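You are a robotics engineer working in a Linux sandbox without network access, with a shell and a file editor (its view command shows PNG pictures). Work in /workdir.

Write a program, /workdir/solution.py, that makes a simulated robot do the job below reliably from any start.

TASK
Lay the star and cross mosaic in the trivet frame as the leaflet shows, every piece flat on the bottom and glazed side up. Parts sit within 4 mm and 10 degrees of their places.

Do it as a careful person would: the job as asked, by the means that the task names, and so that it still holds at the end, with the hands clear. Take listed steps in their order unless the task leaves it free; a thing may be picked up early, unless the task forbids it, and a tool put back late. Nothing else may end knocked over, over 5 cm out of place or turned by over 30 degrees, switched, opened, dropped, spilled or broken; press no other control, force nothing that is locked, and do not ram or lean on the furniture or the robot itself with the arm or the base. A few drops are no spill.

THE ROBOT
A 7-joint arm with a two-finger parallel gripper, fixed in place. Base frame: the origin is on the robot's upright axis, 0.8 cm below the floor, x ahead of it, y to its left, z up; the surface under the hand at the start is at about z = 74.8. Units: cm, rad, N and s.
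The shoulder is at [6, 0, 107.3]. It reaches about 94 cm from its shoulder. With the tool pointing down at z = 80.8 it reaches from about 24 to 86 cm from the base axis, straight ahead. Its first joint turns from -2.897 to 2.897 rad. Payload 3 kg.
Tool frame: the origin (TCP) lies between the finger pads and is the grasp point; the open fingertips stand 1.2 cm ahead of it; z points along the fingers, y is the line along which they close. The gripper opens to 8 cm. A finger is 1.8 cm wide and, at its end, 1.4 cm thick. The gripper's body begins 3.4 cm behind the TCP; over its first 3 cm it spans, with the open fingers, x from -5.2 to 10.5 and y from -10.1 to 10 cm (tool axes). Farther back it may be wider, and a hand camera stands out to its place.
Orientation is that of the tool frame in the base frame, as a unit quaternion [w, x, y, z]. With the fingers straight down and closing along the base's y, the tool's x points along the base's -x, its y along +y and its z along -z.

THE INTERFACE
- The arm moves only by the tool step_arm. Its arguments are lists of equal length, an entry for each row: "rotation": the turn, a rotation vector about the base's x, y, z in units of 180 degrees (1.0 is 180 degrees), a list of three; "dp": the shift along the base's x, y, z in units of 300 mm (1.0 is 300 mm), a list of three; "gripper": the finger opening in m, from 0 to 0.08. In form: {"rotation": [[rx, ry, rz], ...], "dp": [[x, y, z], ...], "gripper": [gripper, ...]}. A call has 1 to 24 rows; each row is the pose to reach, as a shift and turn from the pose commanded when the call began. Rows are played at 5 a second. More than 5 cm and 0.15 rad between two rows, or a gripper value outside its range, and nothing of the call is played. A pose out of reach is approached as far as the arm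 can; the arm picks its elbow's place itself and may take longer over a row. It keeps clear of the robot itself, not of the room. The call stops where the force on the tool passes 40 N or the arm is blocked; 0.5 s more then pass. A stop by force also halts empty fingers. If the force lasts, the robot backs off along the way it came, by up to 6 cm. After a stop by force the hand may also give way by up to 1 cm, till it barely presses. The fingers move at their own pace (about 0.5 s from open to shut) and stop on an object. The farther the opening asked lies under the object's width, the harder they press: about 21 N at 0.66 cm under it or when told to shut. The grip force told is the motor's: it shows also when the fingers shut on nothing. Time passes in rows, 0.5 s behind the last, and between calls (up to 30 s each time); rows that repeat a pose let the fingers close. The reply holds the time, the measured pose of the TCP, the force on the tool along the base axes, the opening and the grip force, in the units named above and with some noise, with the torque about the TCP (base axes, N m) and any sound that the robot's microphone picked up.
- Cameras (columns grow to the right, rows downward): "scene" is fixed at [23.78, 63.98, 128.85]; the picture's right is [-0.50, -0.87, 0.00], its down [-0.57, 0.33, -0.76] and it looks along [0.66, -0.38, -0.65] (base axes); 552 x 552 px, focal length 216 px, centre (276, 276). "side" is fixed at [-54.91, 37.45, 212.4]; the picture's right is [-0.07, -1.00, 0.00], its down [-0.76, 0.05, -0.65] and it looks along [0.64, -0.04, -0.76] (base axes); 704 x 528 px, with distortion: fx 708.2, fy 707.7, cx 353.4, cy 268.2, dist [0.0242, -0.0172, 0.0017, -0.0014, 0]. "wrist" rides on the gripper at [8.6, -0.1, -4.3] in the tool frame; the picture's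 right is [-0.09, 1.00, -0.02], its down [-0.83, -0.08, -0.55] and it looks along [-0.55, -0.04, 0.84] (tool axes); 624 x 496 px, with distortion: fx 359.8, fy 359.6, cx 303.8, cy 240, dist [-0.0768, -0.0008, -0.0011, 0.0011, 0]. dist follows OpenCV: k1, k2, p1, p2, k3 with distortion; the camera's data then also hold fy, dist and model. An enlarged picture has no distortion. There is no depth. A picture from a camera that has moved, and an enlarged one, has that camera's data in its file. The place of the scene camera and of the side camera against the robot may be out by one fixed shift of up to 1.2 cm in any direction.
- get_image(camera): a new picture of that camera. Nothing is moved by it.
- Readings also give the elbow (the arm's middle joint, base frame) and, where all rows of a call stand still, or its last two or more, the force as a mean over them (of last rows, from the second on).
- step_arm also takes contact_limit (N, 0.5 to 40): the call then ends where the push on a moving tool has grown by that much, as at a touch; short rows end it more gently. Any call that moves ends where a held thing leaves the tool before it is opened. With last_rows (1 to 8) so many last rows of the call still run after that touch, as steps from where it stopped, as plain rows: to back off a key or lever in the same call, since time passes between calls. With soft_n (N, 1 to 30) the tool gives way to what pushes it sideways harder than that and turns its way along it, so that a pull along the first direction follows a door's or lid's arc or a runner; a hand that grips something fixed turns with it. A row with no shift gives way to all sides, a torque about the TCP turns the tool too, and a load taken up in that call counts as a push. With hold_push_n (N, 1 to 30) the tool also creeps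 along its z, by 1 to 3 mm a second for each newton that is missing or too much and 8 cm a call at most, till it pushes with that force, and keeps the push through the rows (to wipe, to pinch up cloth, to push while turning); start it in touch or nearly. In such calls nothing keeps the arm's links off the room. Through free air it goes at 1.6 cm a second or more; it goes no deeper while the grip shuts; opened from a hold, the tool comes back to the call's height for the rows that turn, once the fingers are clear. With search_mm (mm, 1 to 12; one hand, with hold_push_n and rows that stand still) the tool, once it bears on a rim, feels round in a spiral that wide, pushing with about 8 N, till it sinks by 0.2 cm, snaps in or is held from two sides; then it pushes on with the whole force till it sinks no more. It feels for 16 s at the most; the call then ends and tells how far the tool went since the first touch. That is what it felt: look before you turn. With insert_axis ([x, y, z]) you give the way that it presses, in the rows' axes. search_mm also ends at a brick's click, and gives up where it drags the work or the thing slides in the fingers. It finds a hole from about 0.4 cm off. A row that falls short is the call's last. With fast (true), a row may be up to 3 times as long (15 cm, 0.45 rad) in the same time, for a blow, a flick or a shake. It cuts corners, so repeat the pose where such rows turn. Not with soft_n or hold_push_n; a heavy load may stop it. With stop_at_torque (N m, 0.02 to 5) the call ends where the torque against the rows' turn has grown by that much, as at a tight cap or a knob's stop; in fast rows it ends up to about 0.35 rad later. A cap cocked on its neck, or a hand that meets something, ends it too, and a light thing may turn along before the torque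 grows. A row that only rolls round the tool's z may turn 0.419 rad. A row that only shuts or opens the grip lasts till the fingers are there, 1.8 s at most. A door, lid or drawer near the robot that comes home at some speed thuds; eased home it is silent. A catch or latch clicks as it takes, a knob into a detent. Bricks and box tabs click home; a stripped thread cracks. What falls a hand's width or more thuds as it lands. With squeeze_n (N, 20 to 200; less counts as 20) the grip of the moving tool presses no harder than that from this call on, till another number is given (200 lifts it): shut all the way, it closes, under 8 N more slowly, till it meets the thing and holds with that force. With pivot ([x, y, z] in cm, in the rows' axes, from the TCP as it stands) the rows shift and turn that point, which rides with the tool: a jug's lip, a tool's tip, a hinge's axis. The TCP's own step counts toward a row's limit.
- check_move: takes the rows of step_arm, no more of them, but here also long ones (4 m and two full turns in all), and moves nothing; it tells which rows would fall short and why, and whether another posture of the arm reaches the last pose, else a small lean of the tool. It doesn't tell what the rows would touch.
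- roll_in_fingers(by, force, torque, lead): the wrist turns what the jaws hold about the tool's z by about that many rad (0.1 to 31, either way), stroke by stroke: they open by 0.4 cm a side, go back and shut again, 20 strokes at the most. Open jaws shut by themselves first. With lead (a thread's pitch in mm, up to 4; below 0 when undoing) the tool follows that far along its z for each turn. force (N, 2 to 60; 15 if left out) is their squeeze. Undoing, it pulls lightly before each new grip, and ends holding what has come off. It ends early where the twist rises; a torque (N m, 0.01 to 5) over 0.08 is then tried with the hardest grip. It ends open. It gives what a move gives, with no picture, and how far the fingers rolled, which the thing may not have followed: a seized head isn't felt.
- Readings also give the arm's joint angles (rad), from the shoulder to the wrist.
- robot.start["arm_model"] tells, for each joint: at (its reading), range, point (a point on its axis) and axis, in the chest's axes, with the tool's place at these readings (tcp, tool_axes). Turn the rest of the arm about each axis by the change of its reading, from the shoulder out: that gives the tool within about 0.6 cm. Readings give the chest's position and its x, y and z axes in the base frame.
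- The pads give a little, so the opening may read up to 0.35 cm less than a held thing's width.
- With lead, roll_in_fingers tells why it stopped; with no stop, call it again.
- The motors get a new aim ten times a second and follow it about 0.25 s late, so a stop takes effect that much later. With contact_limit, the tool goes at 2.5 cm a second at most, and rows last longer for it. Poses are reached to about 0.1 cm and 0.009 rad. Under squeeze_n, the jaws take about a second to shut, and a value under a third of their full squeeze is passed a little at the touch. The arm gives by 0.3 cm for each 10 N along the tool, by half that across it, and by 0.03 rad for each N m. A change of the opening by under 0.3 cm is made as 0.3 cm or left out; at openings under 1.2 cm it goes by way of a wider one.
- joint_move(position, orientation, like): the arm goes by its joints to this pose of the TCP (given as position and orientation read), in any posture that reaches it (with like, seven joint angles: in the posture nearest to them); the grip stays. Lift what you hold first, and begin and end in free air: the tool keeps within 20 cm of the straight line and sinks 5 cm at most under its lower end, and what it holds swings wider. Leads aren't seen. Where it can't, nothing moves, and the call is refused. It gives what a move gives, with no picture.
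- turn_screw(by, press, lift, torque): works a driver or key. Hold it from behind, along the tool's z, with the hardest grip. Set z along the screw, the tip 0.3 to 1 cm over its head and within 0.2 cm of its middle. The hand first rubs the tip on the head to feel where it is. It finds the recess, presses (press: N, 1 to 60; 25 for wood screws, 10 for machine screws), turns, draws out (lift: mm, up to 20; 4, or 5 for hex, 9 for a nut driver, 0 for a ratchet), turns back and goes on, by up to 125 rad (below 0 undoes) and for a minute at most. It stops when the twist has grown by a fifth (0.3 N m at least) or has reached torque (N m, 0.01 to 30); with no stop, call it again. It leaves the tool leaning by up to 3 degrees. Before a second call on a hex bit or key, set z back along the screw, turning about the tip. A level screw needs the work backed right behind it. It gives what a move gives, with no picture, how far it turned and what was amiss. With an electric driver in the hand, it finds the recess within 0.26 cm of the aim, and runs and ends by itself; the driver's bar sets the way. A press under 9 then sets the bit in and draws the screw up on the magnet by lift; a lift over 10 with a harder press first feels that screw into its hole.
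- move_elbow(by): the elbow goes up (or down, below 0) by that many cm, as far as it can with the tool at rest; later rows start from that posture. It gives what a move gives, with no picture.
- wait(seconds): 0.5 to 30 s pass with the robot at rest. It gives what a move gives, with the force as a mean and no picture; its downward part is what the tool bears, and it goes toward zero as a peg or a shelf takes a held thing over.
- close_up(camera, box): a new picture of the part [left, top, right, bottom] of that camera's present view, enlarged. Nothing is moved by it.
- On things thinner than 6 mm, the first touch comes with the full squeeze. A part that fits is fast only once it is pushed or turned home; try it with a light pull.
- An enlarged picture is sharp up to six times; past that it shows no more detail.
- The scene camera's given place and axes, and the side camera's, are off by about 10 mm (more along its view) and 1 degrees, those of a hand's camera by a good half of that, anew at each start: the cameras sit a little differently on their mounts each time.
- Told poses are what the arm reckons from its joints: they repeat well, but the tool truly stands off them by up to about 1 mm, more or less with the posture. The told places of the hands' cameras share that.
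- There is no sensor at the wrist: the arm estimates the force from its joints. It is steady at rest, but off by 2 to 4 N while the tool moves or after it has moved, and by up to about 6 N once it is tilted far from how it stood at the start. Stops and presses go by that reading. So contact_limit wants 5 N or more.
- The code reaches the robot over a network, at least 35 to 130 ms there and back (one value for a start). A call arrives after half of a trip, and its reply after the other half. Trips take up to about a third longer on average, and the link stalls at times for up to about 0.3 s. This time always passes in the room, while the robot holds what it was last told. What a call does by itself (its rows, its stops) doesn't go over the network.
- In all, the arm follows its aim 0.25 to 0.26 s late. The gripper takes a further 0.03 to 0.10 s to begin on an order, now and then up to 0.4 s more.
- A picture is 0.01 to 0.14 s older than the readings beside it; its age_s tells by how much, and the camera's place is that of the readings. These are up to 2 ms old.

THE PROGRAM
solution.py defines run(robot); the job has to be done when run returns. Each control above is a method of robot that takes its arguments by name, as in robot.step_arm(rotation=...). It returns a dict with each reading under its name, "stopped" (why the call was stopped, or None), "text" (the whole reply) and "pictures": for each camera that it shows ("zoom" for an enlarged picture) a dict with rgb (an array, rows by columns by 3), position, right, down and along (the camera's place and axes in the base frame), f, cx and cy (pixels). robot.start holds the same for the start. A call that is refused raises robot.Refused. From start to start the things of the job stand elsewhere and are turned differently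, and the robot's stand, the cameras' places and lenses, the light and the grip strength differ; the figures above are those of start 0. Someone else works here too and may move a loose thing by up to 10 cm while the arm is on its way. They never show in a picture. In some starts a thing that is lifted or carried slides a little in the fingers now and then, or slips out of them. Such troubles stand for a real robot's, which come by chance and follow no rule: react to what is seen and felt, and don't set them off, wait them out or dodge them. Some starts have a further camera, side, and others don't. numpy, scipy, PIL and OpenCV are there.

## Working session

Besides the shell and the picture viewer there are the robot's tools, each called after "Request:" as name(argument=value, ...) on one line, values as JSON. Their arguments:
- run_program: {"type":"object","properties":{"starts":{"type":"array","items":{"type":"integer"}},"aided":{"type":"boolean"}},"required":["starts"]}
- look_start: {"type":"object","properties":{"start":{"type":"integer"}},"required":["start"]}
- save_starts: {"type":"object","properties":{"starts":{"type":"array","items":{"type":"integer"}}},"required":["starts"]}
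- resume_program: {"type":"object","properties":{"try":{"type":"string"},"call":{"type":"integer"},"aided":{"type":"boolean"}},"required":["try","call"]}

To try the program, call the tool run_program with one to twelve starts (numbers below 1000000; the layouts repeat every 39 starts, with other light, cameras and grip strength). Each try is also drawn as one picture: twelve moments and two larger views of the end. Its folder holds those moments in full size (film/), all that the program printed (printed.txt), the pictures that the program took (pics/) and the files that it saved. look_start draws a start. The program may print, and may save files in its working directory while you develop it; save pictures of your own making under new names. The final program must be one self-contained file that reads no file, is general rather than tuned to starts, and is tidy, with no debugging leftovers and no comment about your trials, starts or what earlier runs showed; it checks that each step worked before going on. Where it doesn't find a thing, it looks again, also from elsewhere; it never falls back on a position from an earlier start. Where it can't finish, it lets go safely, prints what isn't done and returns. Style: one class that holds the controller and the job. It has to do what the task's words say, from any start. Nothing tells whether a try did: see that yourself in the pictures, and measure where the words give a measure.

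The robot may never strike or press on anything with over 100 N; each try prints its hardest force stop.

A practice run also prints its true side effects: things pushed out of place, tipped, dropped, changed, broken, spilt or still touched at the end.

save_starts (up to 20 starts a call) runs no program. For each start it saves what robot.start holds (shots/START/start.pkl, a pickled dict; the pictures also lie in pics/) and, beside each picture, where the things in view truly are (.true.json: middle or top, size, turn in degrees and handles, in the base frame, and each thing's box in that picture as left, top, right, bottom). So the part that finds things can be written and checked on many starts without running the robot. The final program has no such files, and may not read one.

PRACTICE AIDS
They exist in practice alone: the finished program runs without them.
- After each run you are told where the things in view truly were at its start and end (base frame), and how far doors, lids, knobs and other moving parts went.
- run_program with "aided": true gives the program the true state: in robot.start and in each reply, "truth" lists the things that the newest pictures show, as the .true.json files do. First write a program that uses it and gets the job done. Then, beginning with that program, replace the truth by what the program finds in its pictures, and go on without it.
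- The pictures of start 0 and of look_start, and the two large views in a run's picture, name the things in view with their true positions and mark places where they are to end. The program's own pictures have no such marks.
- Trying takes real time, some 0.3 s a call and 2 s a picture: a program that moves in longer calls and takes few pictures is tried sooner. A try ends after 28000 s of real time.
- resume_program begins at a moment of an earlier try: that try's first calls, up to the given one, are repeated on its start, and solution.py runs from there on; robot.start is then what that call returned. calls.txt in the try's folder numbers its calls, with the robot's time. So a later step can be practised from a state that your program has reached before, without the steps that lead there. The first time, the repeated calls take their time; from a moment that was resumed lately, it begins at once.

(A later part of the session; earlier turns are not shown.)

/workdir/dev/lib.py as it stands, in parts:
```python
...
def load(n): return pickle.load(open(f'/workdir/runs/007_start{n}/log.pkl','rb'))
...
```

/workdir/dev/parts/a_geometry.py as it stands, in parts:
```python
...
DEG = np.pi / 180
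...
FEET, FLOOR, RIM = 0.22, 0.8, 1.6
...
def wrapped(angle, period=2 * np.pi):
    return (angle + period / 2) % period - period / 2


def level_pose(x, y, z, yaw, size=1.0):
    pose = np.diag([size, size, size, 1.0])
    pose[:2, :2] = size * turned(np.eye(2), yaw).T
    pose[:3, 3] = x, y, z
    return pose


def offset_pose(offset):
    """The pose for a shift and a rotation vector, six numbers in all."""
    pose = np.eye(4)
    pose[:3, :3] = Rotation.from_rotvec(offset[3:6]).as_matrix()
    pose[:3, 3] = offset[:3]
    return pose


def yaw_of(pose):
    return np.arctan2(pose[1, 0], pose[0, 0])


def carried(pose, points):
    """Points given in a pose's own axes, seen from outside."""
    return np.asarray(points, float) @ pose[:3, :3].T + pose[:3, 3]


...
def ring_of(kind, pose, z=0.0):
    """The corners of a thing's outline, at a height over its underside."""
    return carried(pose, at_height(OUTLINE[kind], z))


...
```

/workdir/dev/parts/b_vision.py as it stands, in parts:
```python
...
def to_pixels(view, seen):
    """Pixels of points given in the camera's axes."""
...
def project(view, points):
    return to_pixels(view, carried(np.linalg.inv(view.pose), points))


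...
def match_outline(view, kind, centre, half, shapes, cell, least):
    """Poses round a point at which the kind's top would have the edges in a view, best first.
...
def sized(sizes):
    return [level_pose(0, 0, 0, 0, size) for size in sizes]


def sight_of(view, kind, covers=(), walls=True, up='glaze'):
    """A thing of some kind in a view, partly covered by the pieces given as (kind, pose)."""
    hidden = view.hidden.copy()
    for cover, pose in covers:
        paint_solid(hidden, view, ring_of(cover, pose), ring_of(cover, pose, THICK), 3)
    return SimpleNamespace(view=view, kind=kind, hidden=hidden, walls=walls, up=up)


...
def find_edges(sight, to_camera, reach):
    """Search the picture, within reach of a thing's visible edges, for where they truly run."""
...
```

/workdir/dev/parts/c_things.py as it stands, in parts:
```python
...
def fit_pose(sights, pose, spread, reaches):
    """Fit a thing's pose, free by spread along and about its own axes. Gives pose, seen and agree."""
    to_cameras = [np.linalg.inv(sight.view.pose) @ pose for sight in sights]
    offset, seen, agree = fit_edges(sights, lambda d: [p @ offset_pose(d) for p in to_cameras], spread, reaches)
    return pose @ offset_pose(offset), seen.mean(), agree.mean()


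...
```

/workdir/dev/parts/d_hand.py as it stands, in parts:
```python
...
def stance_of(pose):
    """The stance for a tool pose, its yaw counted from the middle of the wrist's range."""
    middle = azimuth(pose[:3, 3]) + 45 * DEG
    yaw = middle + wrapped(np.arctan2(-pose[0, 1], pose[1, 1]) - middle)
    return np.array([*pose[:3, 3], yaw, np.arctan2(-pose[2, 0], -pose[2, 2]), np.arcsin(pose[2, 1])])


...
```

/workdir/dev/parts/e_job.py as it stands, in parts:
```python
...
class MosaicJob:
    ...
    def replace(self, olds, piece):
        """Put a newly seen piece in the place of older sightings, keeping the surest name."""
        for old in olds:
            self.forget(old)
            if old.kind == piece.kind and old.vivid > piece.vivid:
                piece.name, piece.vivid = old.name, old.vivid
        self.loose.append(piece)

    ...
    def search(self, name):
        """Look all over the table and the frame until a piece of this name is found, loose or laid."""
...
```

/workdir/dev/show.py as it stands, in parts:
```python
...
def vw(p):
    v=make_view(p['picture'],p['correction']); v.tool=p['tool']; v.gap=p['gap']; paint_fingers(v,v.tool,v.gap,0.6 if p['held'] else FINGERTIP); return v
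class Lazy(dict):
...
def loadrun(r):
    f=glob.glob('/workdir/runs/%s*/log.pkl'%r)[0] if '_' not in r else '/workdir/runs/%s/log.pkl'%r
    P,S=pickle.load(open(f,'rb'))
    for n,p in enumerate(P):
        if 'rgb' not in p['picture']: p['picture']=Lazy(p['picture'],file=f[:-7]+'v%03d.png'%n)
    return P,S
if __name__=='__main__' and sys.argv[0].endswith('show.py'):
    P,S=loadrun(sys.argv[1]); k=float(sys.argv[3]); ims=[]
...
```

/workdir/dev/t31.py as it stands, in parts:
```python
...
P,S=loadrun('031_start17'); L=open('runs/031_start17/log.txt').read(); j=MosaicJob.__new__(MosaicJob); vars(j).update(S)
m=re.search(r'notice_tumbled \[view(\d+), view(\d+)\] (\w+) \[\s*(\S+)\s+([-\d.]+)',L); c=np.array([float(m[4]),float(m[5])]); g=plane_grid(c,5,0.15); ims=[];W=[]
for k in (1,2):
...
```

```bash
cd /workdir && sed -n 1,62p runs/037_start111/log.txt | grep -v "fit frame" | cut -c1-210; grep -h "fit_mount -> True 5" runs/034_start72/log.txt runs/033_start72/log.txt | cut -c1-200
```

```text
   3.0 c1    move S(25.61 56.70 109.30 y70.9 l-17.0 r0.0) err [ 0.86 -0.24 -0.5 ] [-0.12 -0.1   0.16] gap 0.00 F [0.40, 1.00, -0.40] j [1.28, 0.35, -0.05, 1.50, 0.02, 1.59, -0.01]
   4.1 c3    snap view0
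   6.5 c4    move S(47.74 43.10 109.30 y45.9 l-17.0 r0.0) err [ 0.1   0.08 -0.1 ] [0.22 0.13 0.31] gap 0.00 F [-1.30, -0.10, 0.80] j [1.02, 0.35, -0.27, 1.51, 0.08, 1.59, -0.06]
   7.6 c6    snap view1
   7.6 c6 find_frame -> None P(62.49 21.19 74.28 y-32.7 t0.0) 1.01
  10.2 c7    move S(54.69 18.26 109.30 y20.6 l28.0 r0.0) err [-1.19 -0.09  0.6 ] [0.13 0.14 0.04] gap 0.00 F [-0.20, 0.00, 0.40] j [0.80, -0.32, -0.45, 2.50, -0.29, 0.46, 0.21]
  11.3 c9    snap view2
  13.0 c10    move S(57.42 7.74 109.30 y8.6 l28.0 r0.0) err [-0.21 -0.57 -0.1 ] [ 0.2  -0.14  0.07] gap 0.00 F [-0.70, 0.30, -0.20] j [0.65, -0.33, -0.51, 2.50, -0.33, 0.46, 0.23]
  14.0 c12    snap view3
  14.0 c12 read_leaflet -> view3 [79.03 35.64 -0.68 43.89] [blue star, blue star, yellow star, yellow star]
  17.5 c13    move S(60.99 20.35 90.56 y-64.4 l0.0 r0.0) err [-0.    0.42 -0.27] [-0.14 -0.13 -0.22] gap 0.00 F [-1.60, -0.20, 1.30] j [0.64, 0.35, -0.29, 2.08, 0.15, 0.74, 1.38]
  18.6 c15    snap view4
  22.1 c16    move S(68.85 19.10 97.13 y0.6 l-25.0 r0.0) err [-0.21 -0.41  0.04] [0.03 0.04 0.01] gap 0.00 F [-0.30, 1.40, 0.70] j [0.31, 0.73, -0.08, 1.20, 0.15, 1.64, 0.21]
  23.2 c18    snap view5
  27.2 c19    move S(63.10 20.98 93.38 y90.6 l-22.5 r0.0) err [ 0.16 -0.18  0.29] [ 0.08  0.07 -0.29] gap 0.00 F [0.70, 0.30, -0.20] j [0.38, 0.43, 0.07, 1.83, -0.44, 1.09, -0.89]
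  30.5 c20    move S(57.36 22.85 89.64 y180.6 l-20.0 r0.0) err [-0.08  0.25  0.44] [-0.22 -0.17  0.06] gap 0.00 F [-0.60, -0.20, 0.40] j [0.14, 0.25, 0.24, 2.35, -0.70, 0.28, -2.13]
  31.6 c22    snap view6
  34.8 c23    move S(64.69 21.16 93.28 y120.6 l0.0 r0.0) err [ 0.55 -0.15 -0.08] [ 0.11  0.11 -0.2 ] gap 0.00 F [0.00, 0.60, 0.10] j [0.13, 0.39, 0.23, 1.92, -0.11, 0.84, -1.69]
  35.9 c25    snap view7
  35.9 c25 fit_mount -> True 4 P(0.32 0.89 -0.56 y1.6 t0.4) P(63.13 21.46 74.72 y-34.2 t0.0) 1.0048
  39.1 c26    move S(63.13 21.46 83.72 y60.6 l0.0 r0.0) err [-0.11  0.07  0.25] [-0.18  0.06  0.1 ] gap 0.00 F [0.20, -0.50, 1.40] j [0.32, 0.52, 0.04, 1.99, -0.03, 0.63, -0.68]
  39.9 c27    move S(63.13 21.46 80.76 y60.6 l0.0 r0.0) err [ 0.19  0.07 -0.69] [-0.18  0.12  0.2 ] gap 0.00 F [-0.50, 0.30, 2.10] j [0.32, 0.59, 0.04, 1.98, -0.04, 0.58, -0.67]
  42.7 c28    move S(63.13 21.46 77.46 y60.6 l0.0 r0.0) err [ 0.39  0.27 -0.39] [-0.18  0.12  0.2 ] gap 0.00 F [-0.40, 0.60, 0.60] j [0.32, 0.66, 0.04, 1.96, -0.04, 0.53, -0.67]
  47.1 c29 !! STOP S(63.13 21.46 75.86 y60.6 l0.0 r0.0) at S(63.17 21.46 76.72 y60.4 l0.1 r0.2) stopped in row 19: the force on the tool changed by as much as was asked; the commanded pose now lies on the row's
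  48.2 c30    move S(63.13 21.46 84.76 y60.6 l0.0 r0.0) err [-0.31 -0.43  0.11] [-0.08 -0.12 -0.2 ] gap 0.00 F [-1.50, 0.50, 0.80] j [0.31, 0.50, 0.05, 1.99, -0.04, 0.65, -0.66]
  48.2 c30 touch_floor -> 75.48
  49.0 c31    move S(65.98 23.17 84.89 y60.6 l0.0 r0.0) err [-0.33  0.61  0.02] [-0.18 -0.21 -0.14] gap 0.00 F [0.30, -0.60, 1.10] j [0.32, 0.58, 0.05, 1.85, -0.05, 0.72, -0.65]
  50.1 c33    snap view8
  50.1 c33 fit_mount -> True 5 P(0.17 0.94 -0.58 y0.9 t0.2) P(63.12 21.48 74.68 y-33.5 t0.0) 1.0073
  53.8 c34    move S(53.99 -1.16 109.68 y-1.4 l-30.0 r0.0) err [-0.46 -0.27  0.24] [0.41 0.09 0.1 ] gap 0.00 F [0.10, 1.60, 0.60] j [0.19, 0.12, -0.23, 1.81, 0.02, 1.74, -0.02]
  54.9 c36    snap view9
  57.9 c37    move S(46.43 25.87 109.68 y32.6 l-30.0 r0.0) err [ 0.77 -0.79 -0.06] [ 0.14  0.11 -0.16] gap 0.00 F [-0.60, 2.50, 0.30] j [0.48, 0.12, 0.09, 1.81, -0.01, 1.74, 0.01]
  59.0 c39    snap view10
  61.2 c40    move S(25.05 44.06 109.68 y66.6 l-30.0 r0.0) err [-0.44 -0.86 -0.56] [ 0.19 -0.26 -0.19] gap 0.00 F [0.20, 0.40, 0.60] j [0.79, 0.13, 0.40, 1.81, -0.04, 1.74, 0.03]
  62.3 c42    snap view11
  64.8 c43    move S(20.82 62.26 109.68 y76.6 l-19.0 r0.0) err [-0.39 -0.01  0.34] [ 0.14 -0.01 -0.08] gap 0.00 F [-0.30, 1.40, 0.00] j [1.05, 0.56, 0.42, 1.20, -0.19, 1.75, 0.11]
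  65.8 c45    snap view12
  68.7 c46    move S(44.86 50.85 109.68 y52.6 l-19.0 r0.0) err [-0.82  1.    0.74] [ 0.07 -0.04  0.18] gap 0.00 F [0.00, 0.40, -0.10] j [0.74, 0.55, 0.26, 1.20, -0.11, 1.74, 0.07]
  69.7 c48    snap view13
  71.8 c49    move S(62.18 30.65 109.68 y28.6 l-19.0 r0.0) err [-0.55  0.12 -0.06] [-0.08 -0.22  0.13] gap 0.00 F [0.60, 1.50, 1.40] j [0.43, 0.54, 0.09, 1.20, -0.04, 1.74, 0.02]
  72.9 c51    snap view14
  75.0 c52    move S(69.79 5.15 109.68 y4.6 l-19.0 r0.0) err [-0.23  1.14  0.04] [ 0.23 -0.01  0.23] gap 0.00 F [-1.00, 1.10, 0.30] j [0.13, 0.53, -0.07, 1.20, 0.03, 1.74, -0.02]
  76.0 c54    snap view15
  78.3 c55    move S(66.37 -21.25 109.68 y-19.4 l-19.0 r0.0) err [-0.41 -0.74 -0.46] [-0.23  0.19  0.02] gap 0.00 F [0.70, 0.60, 1.80] j [-0.18, 0.54, -0.23, 1.21, 0.10, 1.73, -0.06]
  79.3 c57    snap view16
  79.3 c57 survey -> None 13 blblcococococrededededyeye [0.74, 0.46, 0.72, 1.14] 1870
  87.8 c58    move S(67.93 12.59 91.16 y-49.4 l-36.0 r0.0) err [-0.04 -0.61  0.08] [-0.09  0.19  0.05] gap 0.00 F [-1.10, 0.10, 1.70] j [0.13, 0.66, -0.09, 1.52, 0.55, 1.41, 0.69]
  44.0 c28 fit_mount -> True 5 P(0.38 0.34 0.09 y0.2 t0.4) P(63.10 21.32 74.65 y-32.3 t0.0) 1.0192
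  44.8 c28 fit_mount -> True 5 P(0.38 0.34 0.18 y0.3 t0.4) P(63.10 21.32 74.68 y-32.4 t0.0) 1.0137
```

```bash
cd /workdir && python dev/show.py 037_start111 3 0.82 4d 5d 6d 7d 8d 149d 193d 179d 269d
```

```text
(no output)
```

View /workdir/dev/m.png

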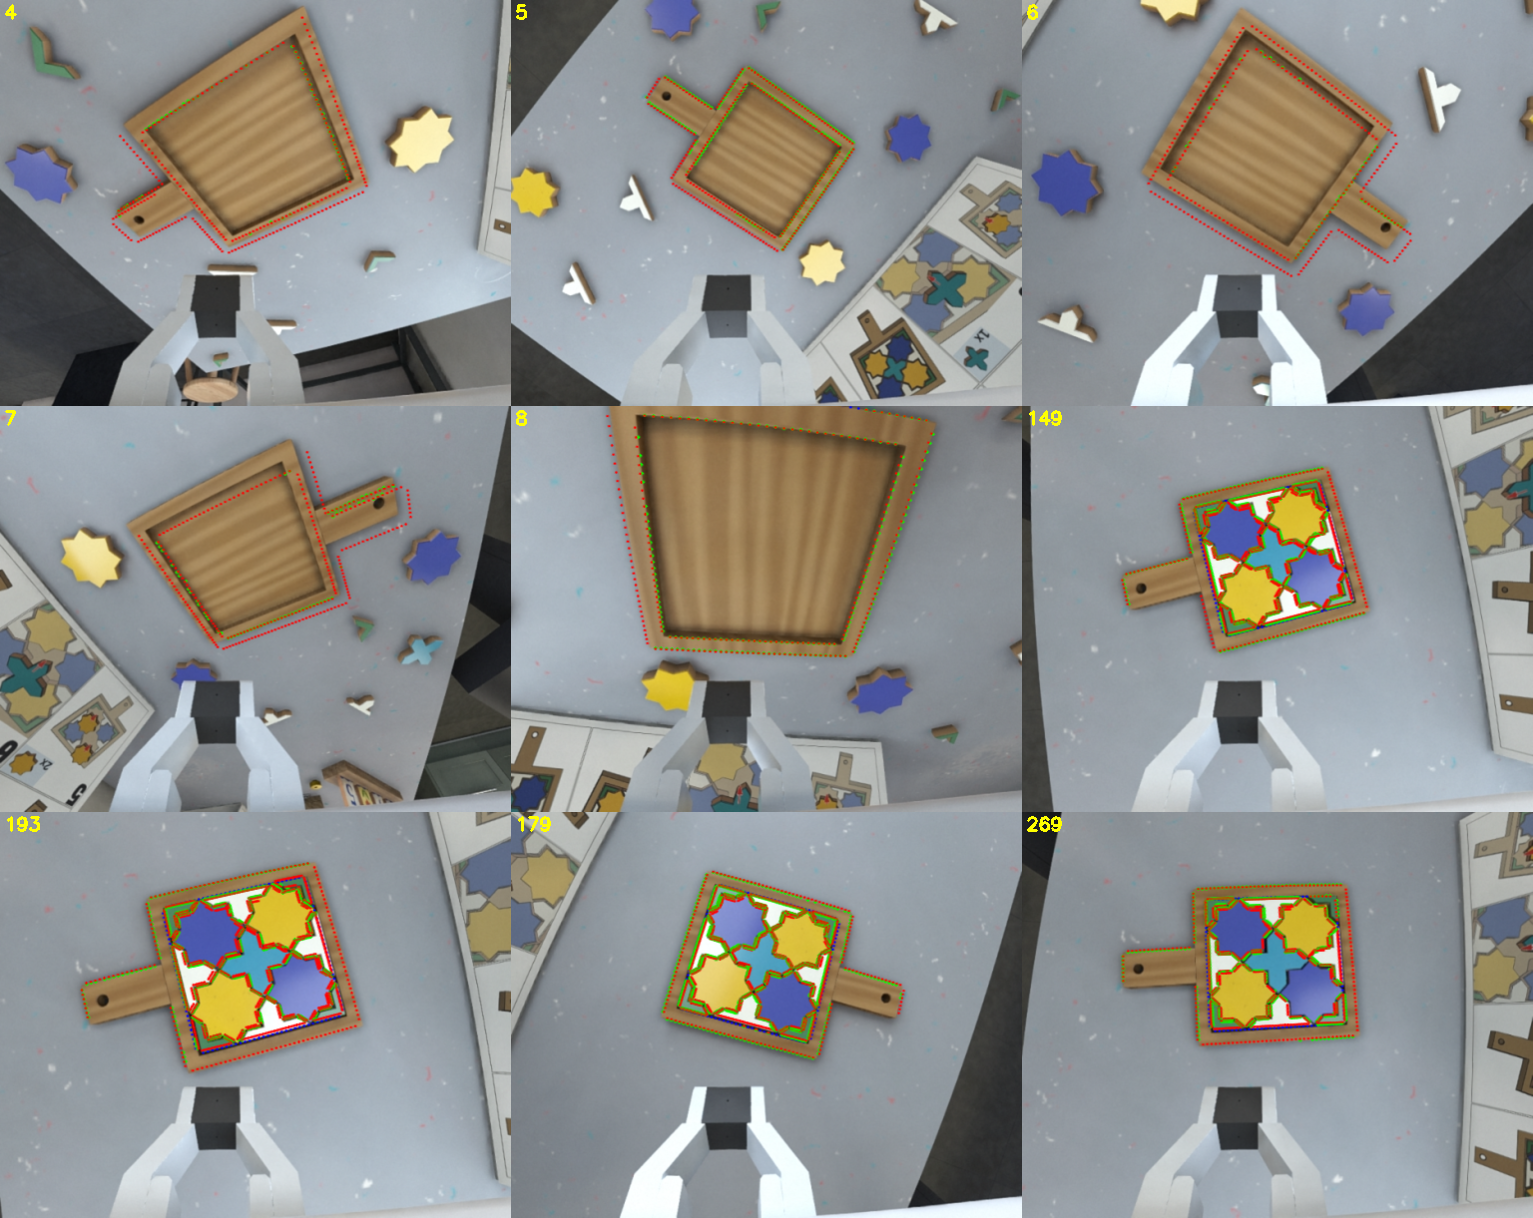

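```bash
cd /workdir && cat dev/lib.py | head -30; cat > dev/cal111.py <<'E'
exec(open('/workdir/dev/show.py').read())
P,S=loadrun(sys.argv[1])
T=P[4]['truth']; T=T['things'] if isinstance(T,dict) else T
t=[t for t in T if t['name']=='trivet frame'][0]; print(t)
print({k:v for k,v in P[4]['picture'].items() if k!='rgb'})
def get(i):
    p=P[i]; v=vw(p); fr=S['frame']
    ms=match_outline(v,'frame',fr[:3,3]+[0,0,RIM],26,sized(S['size']*np.arange(0.88,1.16,0.03)),0.3,0.45)
    fits=[fit_pose([sight_of(v,'frame',p['laid'])],pose,(1,1,1,0.03,0.03,0.1),(0.7,0.5,0.3,0.2,0.2)) for pose in [fr,*ms[:2]]]
    pose,seen,agree=max(fits,key=lambda f:f[2]); v.corners=project(v,ring_of('frame',pose,RIM)); v.i=i
    print(i,'agree %.2f'%agree,'age',p['picture'].get('age_s'),np.round(pose[:3,3],2),'yaw %.2f'%(yaw_of(pose)/DEG),'tilt',np.round(pose[:2,2]/DEG,2), 'stance',np.round(stance_of(v.tool)[3:]/DEG))
    return v
def fit(views,table,doubt):
    spread=np.array([0.5,0.5,0.7,0.01,0.01,0.01,2,2,doubt,0.1,0.1]); fr=S['frame']
    guess=np.r_[np.zeros(6),fr[:2,3],table,yaw_of(fr),S['size']]
    def misses(sc):
        n=guess+sc*spread; c=ring_of('frame',level_pose(*n[6:]),RIM)
        return np.array([to_pixels(v,carried(np.linalg.inv(v.told@offset_pose(n)),c))-v.corners for v in views])
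    b=least_squares(lambda s:np.r_[misses(s).ravel(),0.5*s],np.zeros(11)).x; f=guess+b*spread
    print([v.i for v in views],np.round(f[:3],2),np.round(f[3:6]/DEG,2),np.round(f[6:9],2),round(f[9]/DEG,2),round(f[10],4),'res',np.abs(misses(b)).mean(axis=(1,2)).round(2))
V=[get(int(i)) for i in sys.argv[2:]]
fit(V[:5],S['table'],0.002)
for k in range(5): fit([v for j,v in enumerate(V[:5]) if j!=k],S['table'],0.002)
fit(V,S['table'],0.002); fit(V[5:],S['table'],0.002)
E
python dev/cal111.py 037_start111 4 5 6 7 8 17 149 163 179 193 207 221 235 249 269
```

```text
import glob,pickle,time,json,sys
for _f in sorted(glob.glob('/workdir/dev/parts/[a-y]_*.py')): exec(compile(open(_f).read(),_f,'exec'))
STARTS=[1,3,5,7,12,20,22,28,29,31,36,37]
def load(n): return pickle.load(open(f'/workdir/runs/007_start{n}/log.pkl','rb'))
def pic(o): return list(o['pictures'].values())[0]
def truth(n): return json.load(open(f'/workdir/shots/{n%39}/pics/000_scene.true.json'))['things']
def true_frame(T):
    t=[t for t in T if t['name']=='trivet frame'][0]; s=t['size'][1]/22.4; y=t['yaw']*DEG
    c=np.array(t['centre'][:2])+turned([0,3.5*s],y); return c[0],c[1],t['foot_top_z'][0],y,s
def true_pieces(T,s):
    out=[]
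    for t in T:
        if t['name'].endswith(' piece') and t['name'].split()[0] in OUTLINE:
            k=t['name'].split()[0]; y=t['yaw']*DEG
            c=np.array(t['centre'][:2])-turned(np.array({'edge':(0,1.58),'corner':(1.53,1.53)}.get(k,(0,0)))*s,y); out.append((k,c[0],c[1],y))
    return out
def draw(im,view,kind,pose,k=1,reach=0.1,off=(0,0),sight=None):
    tc=np.linalg.inv(view.pose)@pose; e=find_edges(sight or sight_of(view,kind),tc,reach); px=to_pixels(view,carried(tc,e.points))
    for p,t,w,s in zip(px,e.targets,e.weights,e.shown):
        if w>0.3: cv2.circle(im,tuple(int(v) for v in np.round(((t-off+.5)*k-.5)*16)),16,(0,255,0),-1,16,4)
        if np.abs(p).max()<3000: cv2.circle(im,tuple(int(v) for v in np.round(((p-off+.5)*k-.5)*16)),10,(0,0,255) if s else (255,0,0),-1,16,4)
def sheet(ims,nc,name='/workdir/dev/m.png'):
    ims=list(ims)
    while len(ims)%nc: ims.append(ims[0]*0)
    cv2.imwrite(name,np.vstack([np.hstack(ims[k:k+nc]) for k in range(0,len(ims),nc)]))
np.set_printoptions(precision=3,suppress=True,linewidth=200)
def calib(n,L,verbose=False):
    F=true_frame(truth(n))
    views=[make_view(pic(o),np.eye(4)) for o in L if o['tag']=='calib']
    loc=[]
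{'name': 'trivet frame', 'centre': [61.2, 18.3, 75.5], 'size': [15.6, 22.7, 1.6], 'yaw': -32.0, 'tilt': 0, 'foot_top_z': [74.7, 76.3]}
{'position': array([57.75, 28.62, 94.91]), 'right': array([0.885, 0.464, 0.038]), 'down': array([ 0.372, -0.754,  0.541]), 'along': array([ 0.28 , -0.465, -0.84 ]), 'f': 307.1, 'cx': 308.0, 'cy': 241.2, 'fy': 306.0, 'dist': array([-0.081,  0.015,  0.   ,  0.001,  0.   ]), 'model': 'radial', 'age_s': 0.043, 'file': '/workdir/runs/037_start111/v004.png'}
4 agree 0.98 age 0.043 [62.41 22.1  74.98] yaw -32.70 tilt [ 0.41 -0.18] stance [-65.   0.  -0.]
5 agree 0.99 age 0.024 [62.37 21.34 74.03] yaw -32.43 tilt [ 0.05 -0.2 ] stance [  0. -25.  -0.]
6 agree 0.99 age 0.039 [63.79 21.64 73.95] yaw -32.59 tilt [ 0.2 -0.7] stance [180. -20.   0.]
7 agree 0.99 age 0.03 [63.57 21.32 73.77] yaw -32.70 tilt [-0.22 -0.6 ] stance [121.  -0.  -0.]
8 agree 0.97 age 0.041 [63.06 21.52 74.65] yaw -34.29 tilt [ 0.19 -0.27] stance [60. -0. -0.]
17 agree 0.99 age 0.045 [63.21 21.5  74.83] yaw -33.35 tilt [ 0.37 -0.33] stance [-50. -36.   0.]
149 agree 1.00 age 0.041 [63.24 21.52 74.78] yaw -33.38 tilt [ 0.33 -0.29] stance [-48. -36.   0.]
163 agree 0.99 age 0.032 [62.97 21.52 74.52] yaw -33.37 tilt [-0.01 -0.32] stance [102. -36.   0.]
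179 agree 0.99 age 0.036 [63.03 21.45 74.61] yaw -33.35 tilt [-0.01 -0.69] stance [162. -36.   0.]
193 agree 1.00 age 0.033 [63.23 21.48 74.78] yaw -33.36 tilt [ 0.39 -0.28] stance [-48. -36.   0.]
207 agree 0.95 age 0.024 [63.2  21.44 74.78] yaw -33.39 tilt [ 0.45 -0.38] stance [-78. -36.   0.]
221 agree 0.91 age 0.049 [63.04 21.52 74.55] yaw -33.25 tilt [-0.04 -0.13] stance [ 72. -36.   0.]
235 agree 0.99 age 0.03 [62.97 21.54 74.55] yaw -33.31 tilt [-0.05 -0.33] stance [102. -36.   0.]
249 agree 0.95 age 0.036 [63.22 21.42 74.75] yaw -33.42 tilt [ 0.42 -0.36] stance [-78. -36.   0.]
269 agree 0.98 age 0.032 [63.19 21.53 74.82] yaw -33.35 tilt [ 0.25 -0.26] stance [-36. -36.  -0.]
[4, 5, 6, 7, 8] [ 0.17  0.94 -0.58] [ 0.24 -0.    0.9 ] [63.12 21.48 74.68] -33.45 1.0074 res [0.55 0.46 0.44 0.57 0.22]
[5, 6, 7, 8] [ 0.16  0.97 -0.55] [ 0.28 -0.02  0.88] [63.14 21.5  74.68] -33.42 1.0073 res [0.31 0.48 0.48 0.22]
[4, 6, 7, 8] [ 0.07  0.96 -0.64] [ 0.3   0.57 -0.26] [63.12 21.46 74.68] -32.18 1.0105 res [0.36 0.46 0.37 0.13]
[4, 5, 7, 8] [ 0.19  0.94 -0.54] [0.24 0.03 0.76] [63.11 21.5  74.68] -33.33 1.0051 res [0.51 0.47 0.49 0.23]
[4, 5, 6, 8] [ 0.22  0.93 -0.66] [ 0.18 -0.16  0.94] [63.1  21.46 74.68] -33.56 1.0105 res [0.49 0.38 0.39 0.18]
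[4, 5, 6, 7] [ 0.32  0.87 -0.56] [ 0.06 -0.44  1.62] [63.13 21.46 74.68] -34.26 1.0063 res [0.42 0.36 0.51 0.46]
[4, 5, 6, 7, 8, 17, 149, 163, 179, 193, 207, 221, 235, 249, 269] [ 0.15  0.94 -0.48] [0.38 0.01 0.62] [63.12 21.5  74.67] -33.1 1.0038 res [0.98 0.59 0.45 1.01 0.59 0.48 0.53 1.   0.43 0.58 0.44 0.54 0.79 0.71 0.49]
[17, 149, 163, 179, 193, 207, 221, 235, 249, 269] [-0.    0.92 -0.87] [ 0.24  0.42 -0.26] [63.1  21.51 74.68] -32.17 1.0192 res [0.38 0.36 0.51 0.35 0.54 0.26 0.67 0.46 0.39 0.46]
```

```bash
cd /workdir && grep -n -B9 -E " (take|lay) .*-> False" runs/037_start111/log.txt | grep -v "move S" | cut -c1-215 | head -50; grep -B9 -E " take .*-> False" runs/037_start102/log.txt | grep -v "move S" | cut -c1-215; ls -d runs/0[23]*/v004.png | wc -l; df -h /workdir | tail -1; nproc
```

```text
67-  88.9 c60    fit frame [0.19 0.23 0.18 0.   0.   0.03] [1.] [0.67]
68-  88.9 c60 locate_frame -> True P(63.14 21.52 74.70 y-33.2 t0.0)
69-  88.9 c60 view_frame -> view17
70-  88.9 c60 plan [<corner P(52.59 52.08 74.68 y-13.2 t0.0) glaze>, <corner P(45.50 20.35 74.68 y12.7 t0.0) glaze>, <corner P(82.07 16.19 74.68 y-68.9 t0.0) glaze>, <corner P(75.02 -16.03 74.68 y-46.0 t0.0) glaze>]
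74-  97.1 c65    snap view18
75-  97.1 c65    fit corner [-3.33 -0.22  0.    0.    0.   -0.01] [1.] [0.53]
76:  97.1 c65 take <corner P(45.50 20.35 74.68 y12.7 t0.0) glaze> <P(1.96 0.47 1.90 y-90.0 t0.0) 0.74 0.00> -> False
--
101- 128.7 c86    snap view22
102- 128.7 c86 measure_held -> True P(1.98 0.48 2.00 y-89.7 t0.6) 0.95 [0.94]
103- 130.3 c88    snap view23
104- 130.3 c88    fit frame [ 1.6   1.65 -0.11  0.    0.    0.03] [0.47] [0.65]
105- 130.3 c88 locate_frame -> False P(62.84 21.20 74.70 y-33.4 t0.0)
106- 130.3 c88 note_mishap S(55.38 20.75 79.92 y56.6 l0.0 r0.0) -> None
107: 130.3 c88 lay P(-6.40 -6.40 0.80 y0.0 t0.0) -> False
--
215- 205.0 c164    fit frame [-0.9   0.46  0.07  0.    0.    0.03] [0.86] [0.96]
216- 205.0 c164 locate_frame -> True P(63.32 21.46 74.72 y-33.4 t0.0)
217- 205.0 c165    snap view60
218- 205.0 c165 inspect corner 1 [view60] RES P dz 0.00 FIT [-2.99  4.11  0.    0.    0.   -0.24] [1.] [0.95] off 0.17
219- 205.0 c165 plan [<corner P(82.07 16.19 74.68 y-68.9 t0.0) glaze>, <corner P(52.79 51.86 74.68 y-13.3 t0.0) glaze>, <corner P(45.04 20.01 74.68 y12.8 t0.0) glaze>] -> [<corner P(52.79 51.86 74.68 y-13.3 t0.0) gl
222- 211.6 c169    snap view61
223- 211.6 c169    fit corner [-0.22 -0.22  0.    0.    0.   -0.01] [1.] [0.5]
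224: 211.6 c169 take <corner P(52.79 51.86 74.68 y-13.3 t0.0) glaze> <P(1.96 -0.47 1.90 y180.0 t0.0) 0.74 0.00> -> False
--
281- 270.8 c212 locate_frame -> True P(63.12 21.25 74.69 y-33.7 t0.0)
282- 270.8 c213    snap view69
283- 270.8 c213 inspect corner 0 [view69] RES P dz 0.00 FIT [-0.86  3.58  0.    0.    0.   -0.07] [1.] [0.98] off 0.11
284- 270.8 c213 plan [<corner P(82.07 16.19 74.68 y-68.9 t0.0) glaze>, <corner P(45.04 20.01 74.68 y12.8 t0.0) glaze>] -> [<corner P(45.04 20.01 74.68 y12.8 t0.0) glaze>, <P(1.96 0.47 1.90 y-90.0 t0.0) 0.74 0.00>, <
288- 278.7 c218    snap view70
289- 278.7 c218    fit corner [2.1  2.15 0.   0.   0.   0.02] [1.] [0.49]
290: 278.7 c218 take <corner P(45.04 20.01 74.68 y12.8 t0.0) glaze> <P(1.96 0.47 1.90 y-90.0 t0.0) 0.74 0.00> -> False
--
640- 607.1 c478    snap view125
641- 607.1 c478    fit star [-2.96 -1.35  0.    0.    0.   -0.02] [1.] [0.86]
645- 613.5 c481 set_fingers 0 -> 5.44
646- 615.4 c482 !! STOP S(67.46 -6.86 79.66 y31.9 l0.0 r-0.0) at S(67.45 -6.84 79.65 y32.0 l0.0 r0.1) stopped in row 6: the held thing left the tool; the commanded pose is now the measured one [0.50, 1.30, 1.30] []
647: 616.5 c483 take <yellow star P(67.46 -6.86 74.68 y9.4 t0.0) glaze> <P(0.00 -0.00 1.66 y-157.5 t0.0) 5.45 0.00> -> False
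--
738- 696.9 c554    snap view140
739- 696.9 c554    fit cross [-2.78  1.58  0.    0.    0.    0.01] [1.] [0.95]
743- 703.0 c557 set_fingers 0 -> 4.05
745- 704.8 c558 take <cross P(35.82 19.52 74.68 y70.4 t0.0) glaze> <P(0.00 0.00 1.66 y135.0 t0.0) 4.17 0.00> -> True
746- 706.5 c559 !! STOP S(63.03 21.42 79.66 y11.5 l0.0 r0.0) at S(46.82 20.36 79.61 y19.7 l-0.4 r-0.1) stopped in row 6: the held thing left the tool; the commanded pose is now the measured one [-1.00, -0.80, -0.10]
747: 707.6 c560 lay P(0.00 0.00 0.80 y90.0 t0.0) -> False
 165.4 c117    fit corner [-0.64  1.53  0.    0.    0.   -0.02] [1.] [0.93]
 171.5 c120 set_fingers 0 -> 0.00
 171.5 c120 note_mishap S(47.53 8.97 75.13 y-46.4 l0.0 r0.0) -> None
 172.7 c121 set_fingers 2.18 -> 2.21
 174.6 c122 take <corner P(45.79 10.08 73.18 y-46.4 t0.0) glaze> <P(2.00 -0.49 1.96 y180.0 t0.0) 0.78 0.00> -> False
66
/dev/vda        252G   24G   58G  30% /
2
```

```bash
cd /workdir && cat > dev/caldata.py <<'E'
exec(open('/workdir/dev/show.py').read())
import re, os
from multiprocessing import Pool
def th(T): return T['things'] if isinstance(T,dict) else T
def tf(p):
    c=[t for t in th(p['truth'] or []) if t['name']=='trivet frame']; return c[0] if c else None
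def one(d):
    run=d.split('/')[-2]
    try:
        P,S=loadrun(run); log=open(f'/workdir/runs/{run}/log.txt').read().split('\n')
        k=[i for i,l in enumerate(log) if 'fit_mount -> True' in l][-1]; n=int(log[k].split()[5])
        idx=[int(re.search(r'view(\d+)',l).group(1)) for l in log[:k] if 'snap view' in l][-5:]
        if n!=5: return None
        touch=float([l for l in log[:k] if 'touch_floor' in l][-1].split()[-1])
        t0=tf(P[idx[-1]]); first=P[idx[-1]+1]; out=[]
        later=[i for i in range(idx[-1]+9,len(P)-1) if P[i]['picture'].get('dist') is not None and np.any(P[i]['picture']['dist'])]
        for i in idx+later:
            p=dict(P[i]); t=tf(p)
            if t is None: continue
            moved=np.linalg.norm(np.subtract(t['centre'],t0['centre']))>0.01 or t['yaw']!=t0['yaw']
            p['correction']=first['correction']; v=vw(p); fr=first['frame'] if i in idx else P[i+1]['frame']
            nxt=P[min(i+2,len(P)-1)]
            cov=p['laid']+nxt['laid']+([(p['held'][0],p['tool']@p['held'][1])] if p['held'] else [])
            if i in idx: cov=[]
            s=sight_of(v,'frame',cov)
            pose,seen,agree=fit_pose([s],fr,(1,1,1,0.03,0.03,0.1),(0.5,0.3,0.2,0.2))
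            if i in idx or (seen>0.3 and agree>0.88):
                e=find_edges(s,np.linalg.inv(v.pose)@pose,0.12)
                out.append(SimpleNamespace(i=i,cal=i in idx,moved=moved,told=v.told,tool=v.tool,focal=v.focal,centre=v.centre,dist=v.dist,seen=seen,agree=agree,held=bool(p['held']),
                    corners=project(v,ring_of('frame',pose,RIM)),incam=np.linalg.inv(v.pose)@pose,edges=e))
        return dict(run=run,views=out,touch=touch,truth=t0,correction=first['correction'],frame=first['frame'],size=first['size'],table=first['table'])
    except Exception as e:
        print(run,repr(e)); return None
if __name__=='__main__':
    cv2.setNumThreads(1)
    R=[r for r in Pool(2).map(one,sorted(glob.glob('/workdir/runs/0*/v004.png'))) if r]
    pickle.dump(R,open('/workdir/dev/caldata.pkl','wb')); print(len(R),[(r['run'][4:].replace('start',''),len(r['views'])) for r in R])
E
time OMP_NUM_THREADS=1 OPENBLAS_NUM_THREADS=1 python dev/caldata.py
```

```text
66 [('11', 45), ('16', 44), ('33', 37), ('39', 45), ('40', 53), ('41', 54), ('42', 60), ('43', 43), ('44', 41), ('45', 45), ('46', 61), ('47', 51), ('48', 39), ('49', 16), ('50', 34), ('51', 35), ('52', 40), ('53', 33), ('54', 31), ('55', 40), ('56', 35), ('57', 51), ('58', 52), ('59', 38), ('49', 37), ('60', 36), ('61', 33), ('62', 41), ('63', 37), ('64', 59), ('65', 37), ('66', 30), ('67', 33), ('68', 34), ('10', 136), ('2', 44), ('6', 37), ('10', 11), ('13', 7), ('21', 24), ('30', 12), ('6', 22), ('10', 14), ('17', 16), ('21', 11), ('30', 9), ('17', 45), ('30', 48), ('64', 31), ('69', 36), ('70', 38), ('71', 36), ('72', 37), ('73', 40), ('74', 30), ('75', 41), ('76', 32), ('77', 42), ('72', 36), ('76', 33), ('78', 35), ('79', 31), ('80', 41), ('81', 37), ('102', 38), ('111', 93)]
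real	1m6.382s
user	1m53.063s
sys	0m1.683s
```

```bash
cd /workdir && cat > dev/caleval.py <<'E'
exec(open('/workdir/dev/lib.py').read())
R=pickle.load(open('/workdir/dev/caldata.pkl','rb'))
def fit(r,views,px=0.5,st=0,sr=0,tilt=0,doubt=0.002,pri=(0.5,0.5,0.7,0.01,0.01,0.01)):
    n=len(views); fr=r['frame']
    spread=np.r_[pri,2,2,doubt,0.1,0.1,tilt,tilt,np.tile([st]*3+[sr]*3,n)]
    guess=np.r_[np.zeros(6),fr[:2,3],r['table'],yaw_of(fr),r['size'],np.zeros(2+6*n)]
    act=spread>0
    def full(sc): x=guess.copy(); x[act]+=sc*spread[act]; return x
    def misses(sc):
        x=full(sc); c=ring_of('frame',level_pose(*x[6:11])@offset_pose([0,0,0,x[11],x[12],0]),RIM); C=offset_pose(x)
        return np.array([to_pixels(v,carried(np.linalg.inv(v.told@offset_pose(x[13+6*k:])@C),c))-v.corners for k,v in enumerate(views)])
    b=least_squares(lambda s:np.r_[misses(s).ravel()/px,s],np.zeros(act.sum()),max_nfev=6).x; x=full(b)
    return offset_pose(x),level_pose(*x[6:11]),x,np.abs(misses(b)).mean(axis=(1,2))
def score(r,C,F):
    out=[]
    for v in [v for v in r['views'] if not v.cal and not v.moved]:
        e=v.edges; W=np.linalg.inv(v.told@C)@F; ok=e.weights>0.5
        def m(d): return (((to_pixels(v,carried(W@level_pose(d[0],d[1],0,d[2]),e.points))-e.targets)*e.normals).sum(1)/e.per_cm)[ok]
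        base=(((to_pixels(v,carried(v.incam,e.points))-e.targets)*e.normals).sum(1)/e.per_cm)[ok]
        d=np.zeros(3)
        for _ in range(2):
            m0=m(d); Jm=np.column_stack([(m(d+k)-m0)/1e-4 for k in 1e-4*np.eye(3)]); d=d-np.linalg.lstsq(Jm,m0-base,rcond=None)[0]
        out.append((*d,np.sqrt(((m(d)-base)**2).mean())))
    out=np.array(out).reshape(-1,4); t=r['truth']
    if len(out)<5: return [np.nan]*4+[wrapped(yaw_of(F)-t['yaw']*DEG)/DEG,100*(F[2,2]-t['size'][1]/22.4)]
    return [10*np.sqrt((out[:,:2]**2).sum(1).mean()),10*np.sqrt((out[:,:2]**2).sum(1).max()),10*out[:,3].mean(),10*out[:,3].max(),wrapped(yaw_of(F)-t['yaw']*DEG)/DEG,100*(F[2,2]-t['size'][1]/22.4)]
def variant(kw):
    res=[]
    for r in R:
        k=dict(kw); allv=k.pop('all',0)
        V=[v for v in r['views'] if v.cal]+([v for v in r['views'] if not v.cal and not v.moved and v.seen>0.5][-allv:] if allv else [])
        C,F,x,m=fit(r,V,**k); res.append(np.r_[score(r,C,F),m.max(),x[11:13]/DEG,x[:3],x[3:6]/DEG])
    return np.array(res)
def show(kw,a): print(kw,'\n   rms',np.sqrt(np.nanmean(a**2,0)).round(2),'\n   max',np.nanmax(np.abs(a),0).round(2),'\n   111',a[-1].round(2),flush=True)
if __name__=='__main__' and sys.argv[0].endswith('caleval.py'):
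    from multiprocessing import Pool
    K=eval(sys.argv[1]); print('        scatter max | resid max | yaw size% | px tiltx tilty | mount')
    for kw,a in zip(K,Pool(2).imap(variant,K)): show(kw,a)
E
time OMP_NUM_THREADS=1 OPENBLAS_NUM_THREADS=1 python dev/caleval.py "[{},dict(px=0.2,st=0.05),dict(px=0.2,st=0.05,tilt=0.005),dict(px=0.2,st=0.05,sr=0.002),dict(px=0.2,st=0.05,sr=0.002,tilt=0.005),dict(px=0.5,tilt=0.005),dict(px=0.4,st=0.07,tilt=0.005),dict(px=0.2,st=0.05,sr=0.001,tilt=0.005,all=6)]"
```

```text
        scatter max | resid max | yaw size% | px tiltx tilty | mount
{} 
   rms [0.73 1.96 0.11 0.31 0.37 0.28 0.2  0.   0.   0.34 0.33 0.73 0.35 0.32 0.34] 
   max [2.57 9.81 0.3  1.08 1.45 1.01 0.57 0.   0.   0.87 0.94 1.91 0.93 0.66 0.9 ] 
   111 [ 2.57  9.81  0.3   1.08 -1.45 -0.61  0.57  0.    0.    0.17  0.94 -0.58  0.24 -0.    0.9 ]
{'px': 0.2, 'st': 0.05} 
   rms [0.73 1.78 0.11 0.28 0.36 0.23 0.08 0.   0.   0.35 0.33 0.72 0.35 0.3  0.31] 
   max [3.73 8.75 0.3  0.82 0.77 0.82 0.22 0.   0.   0.9  0.95 1.94 0.94 0.7  0.86] 
   111 [ 1.67  4.73  0.3   0.82 -0.32 -0.33  0.22  0.    0.    0.06  0.95 -0.63  0.26  0.48 -0.13]
{'px': 0.2, 'st': 0.05, 'tilt': 0.005} 
   rms [0.64 1.66 0.11 0.28 0.35 0.23 0.06 0.08 0.07 0.34 0.33 0.72 0.34 0.3  0.32] 
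   max [2.62 6.9  0.29 0.8  1.01 0.83 0.13 0.25 0.28 0.88 0.93 1.94 0.96 0.7  0.83] 
   111 [ 1.98  6.9   0.29  0.8  -1.01 -0.3   0.13  0.25  0.28  0.11  0.85 -0.64  0.02  0.23  0.5 ]
{'px': 0.2, 'st': 0.05, 'sr': 0.002} 
   rms [0.67 1.65 0.1  0.27 0.37 0.22 0.03 0.   0.   0.34 0.33 0.72 0.34 0.3  0.26] 
   max [2.81 7.01 0.28 0.75 0.84 0.8  0.09 0.   0.   0.88 0.92 1.94 0.94 0.67 0.64] 
   111 [ 1.75  4.42  0.28  0.75 -0.44 -0.2   0.09  0.    0.    0.09  0.9  -0.66  0.15  0.38 -0.02]
{'px': 0.2, 'st': 0.05, 'sr': 0.002, 'tilt': 0.005} 
   rms [0.61 1.57 0.11 0.27 0.36 0.22 0.02 0.08 0.07 0.34 0.33 0.72 0.34 0.3  0.26] 
   max [2.46 5.89 0.28 0.73 0.86 0.82 0.04 0.26 0.26 0.85 0.92 1.94 0.95 0.68 0.65] 
   111 [ 1.65  5.01  0.28  0.73 -0.68 -0.23  0.02  0.26  0.26  0.11  0.87 -0.65  0.04  0.3   0.2 ]
{'px': 0.5, 'tilt': 0.005} 
   rms [0.79 2.2  0.12 0.33 0.4  0.29 0.19 0.08 0.06 0.34 0.33 0.73 0.35 0.32 0.37] 
   max [ 3.05 11.5   0.32  1.2   1.76  1.02  0.5   0.22  0.31  0.87  0.94  1.91  0.94  0.65  1.19] 
   111 [ 3.05 11.5   0.32  1.2  -1.76 -0.68  0.5   0.15  0.31  0.17  0.9  -0.56  0.15 -0.06  1.19]
{'px': 0.4, 'st': 0.07, 'tilt': 0.005} 
   rms [0.67 1.74 0.12 0.3  0.37 0.27 0.06 0.07 0.06 0.34 0.33 0.7  0.34 0.28 0.25] 
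   max [2.24 7.   0.3  0.81 0.96 1.15 0.14 0.24 0.26 0.84 0.92 1.87 0.96 0.63 0.66] 
   111 [ 1.96  7.    0.3   0.81 -0.96 -0.43  0.14  0.24  0.26  0.11  0.85 -0.61  0.03  0.24  0.45]
{'px': 0.2, 'st': 0.05, 'sr': 0.001, 'tilt': 0.005, 'all': 6} 
   rms [0.49 1.37 0.09 0.25 0.34 0.2  0.05 0.08 0.07 0.34 0.33 0.73 0.35 0.32 0.32] 
   max [1.9  5.88 0.28 0.75 0.9  0.57 0.1  0.26 0.3  0.87 0.93 1.99 0.95 0.76 0.74] 
   111 [ 1.8   5.88  0.28  0.75 -0.9  -0.11  0.04  0.26  0.3   0.12  0.86 -0.68  0.03  0.23  0.4 ]
real	0m22.461s
user	0m35.283s
sys	0m0.136s
```

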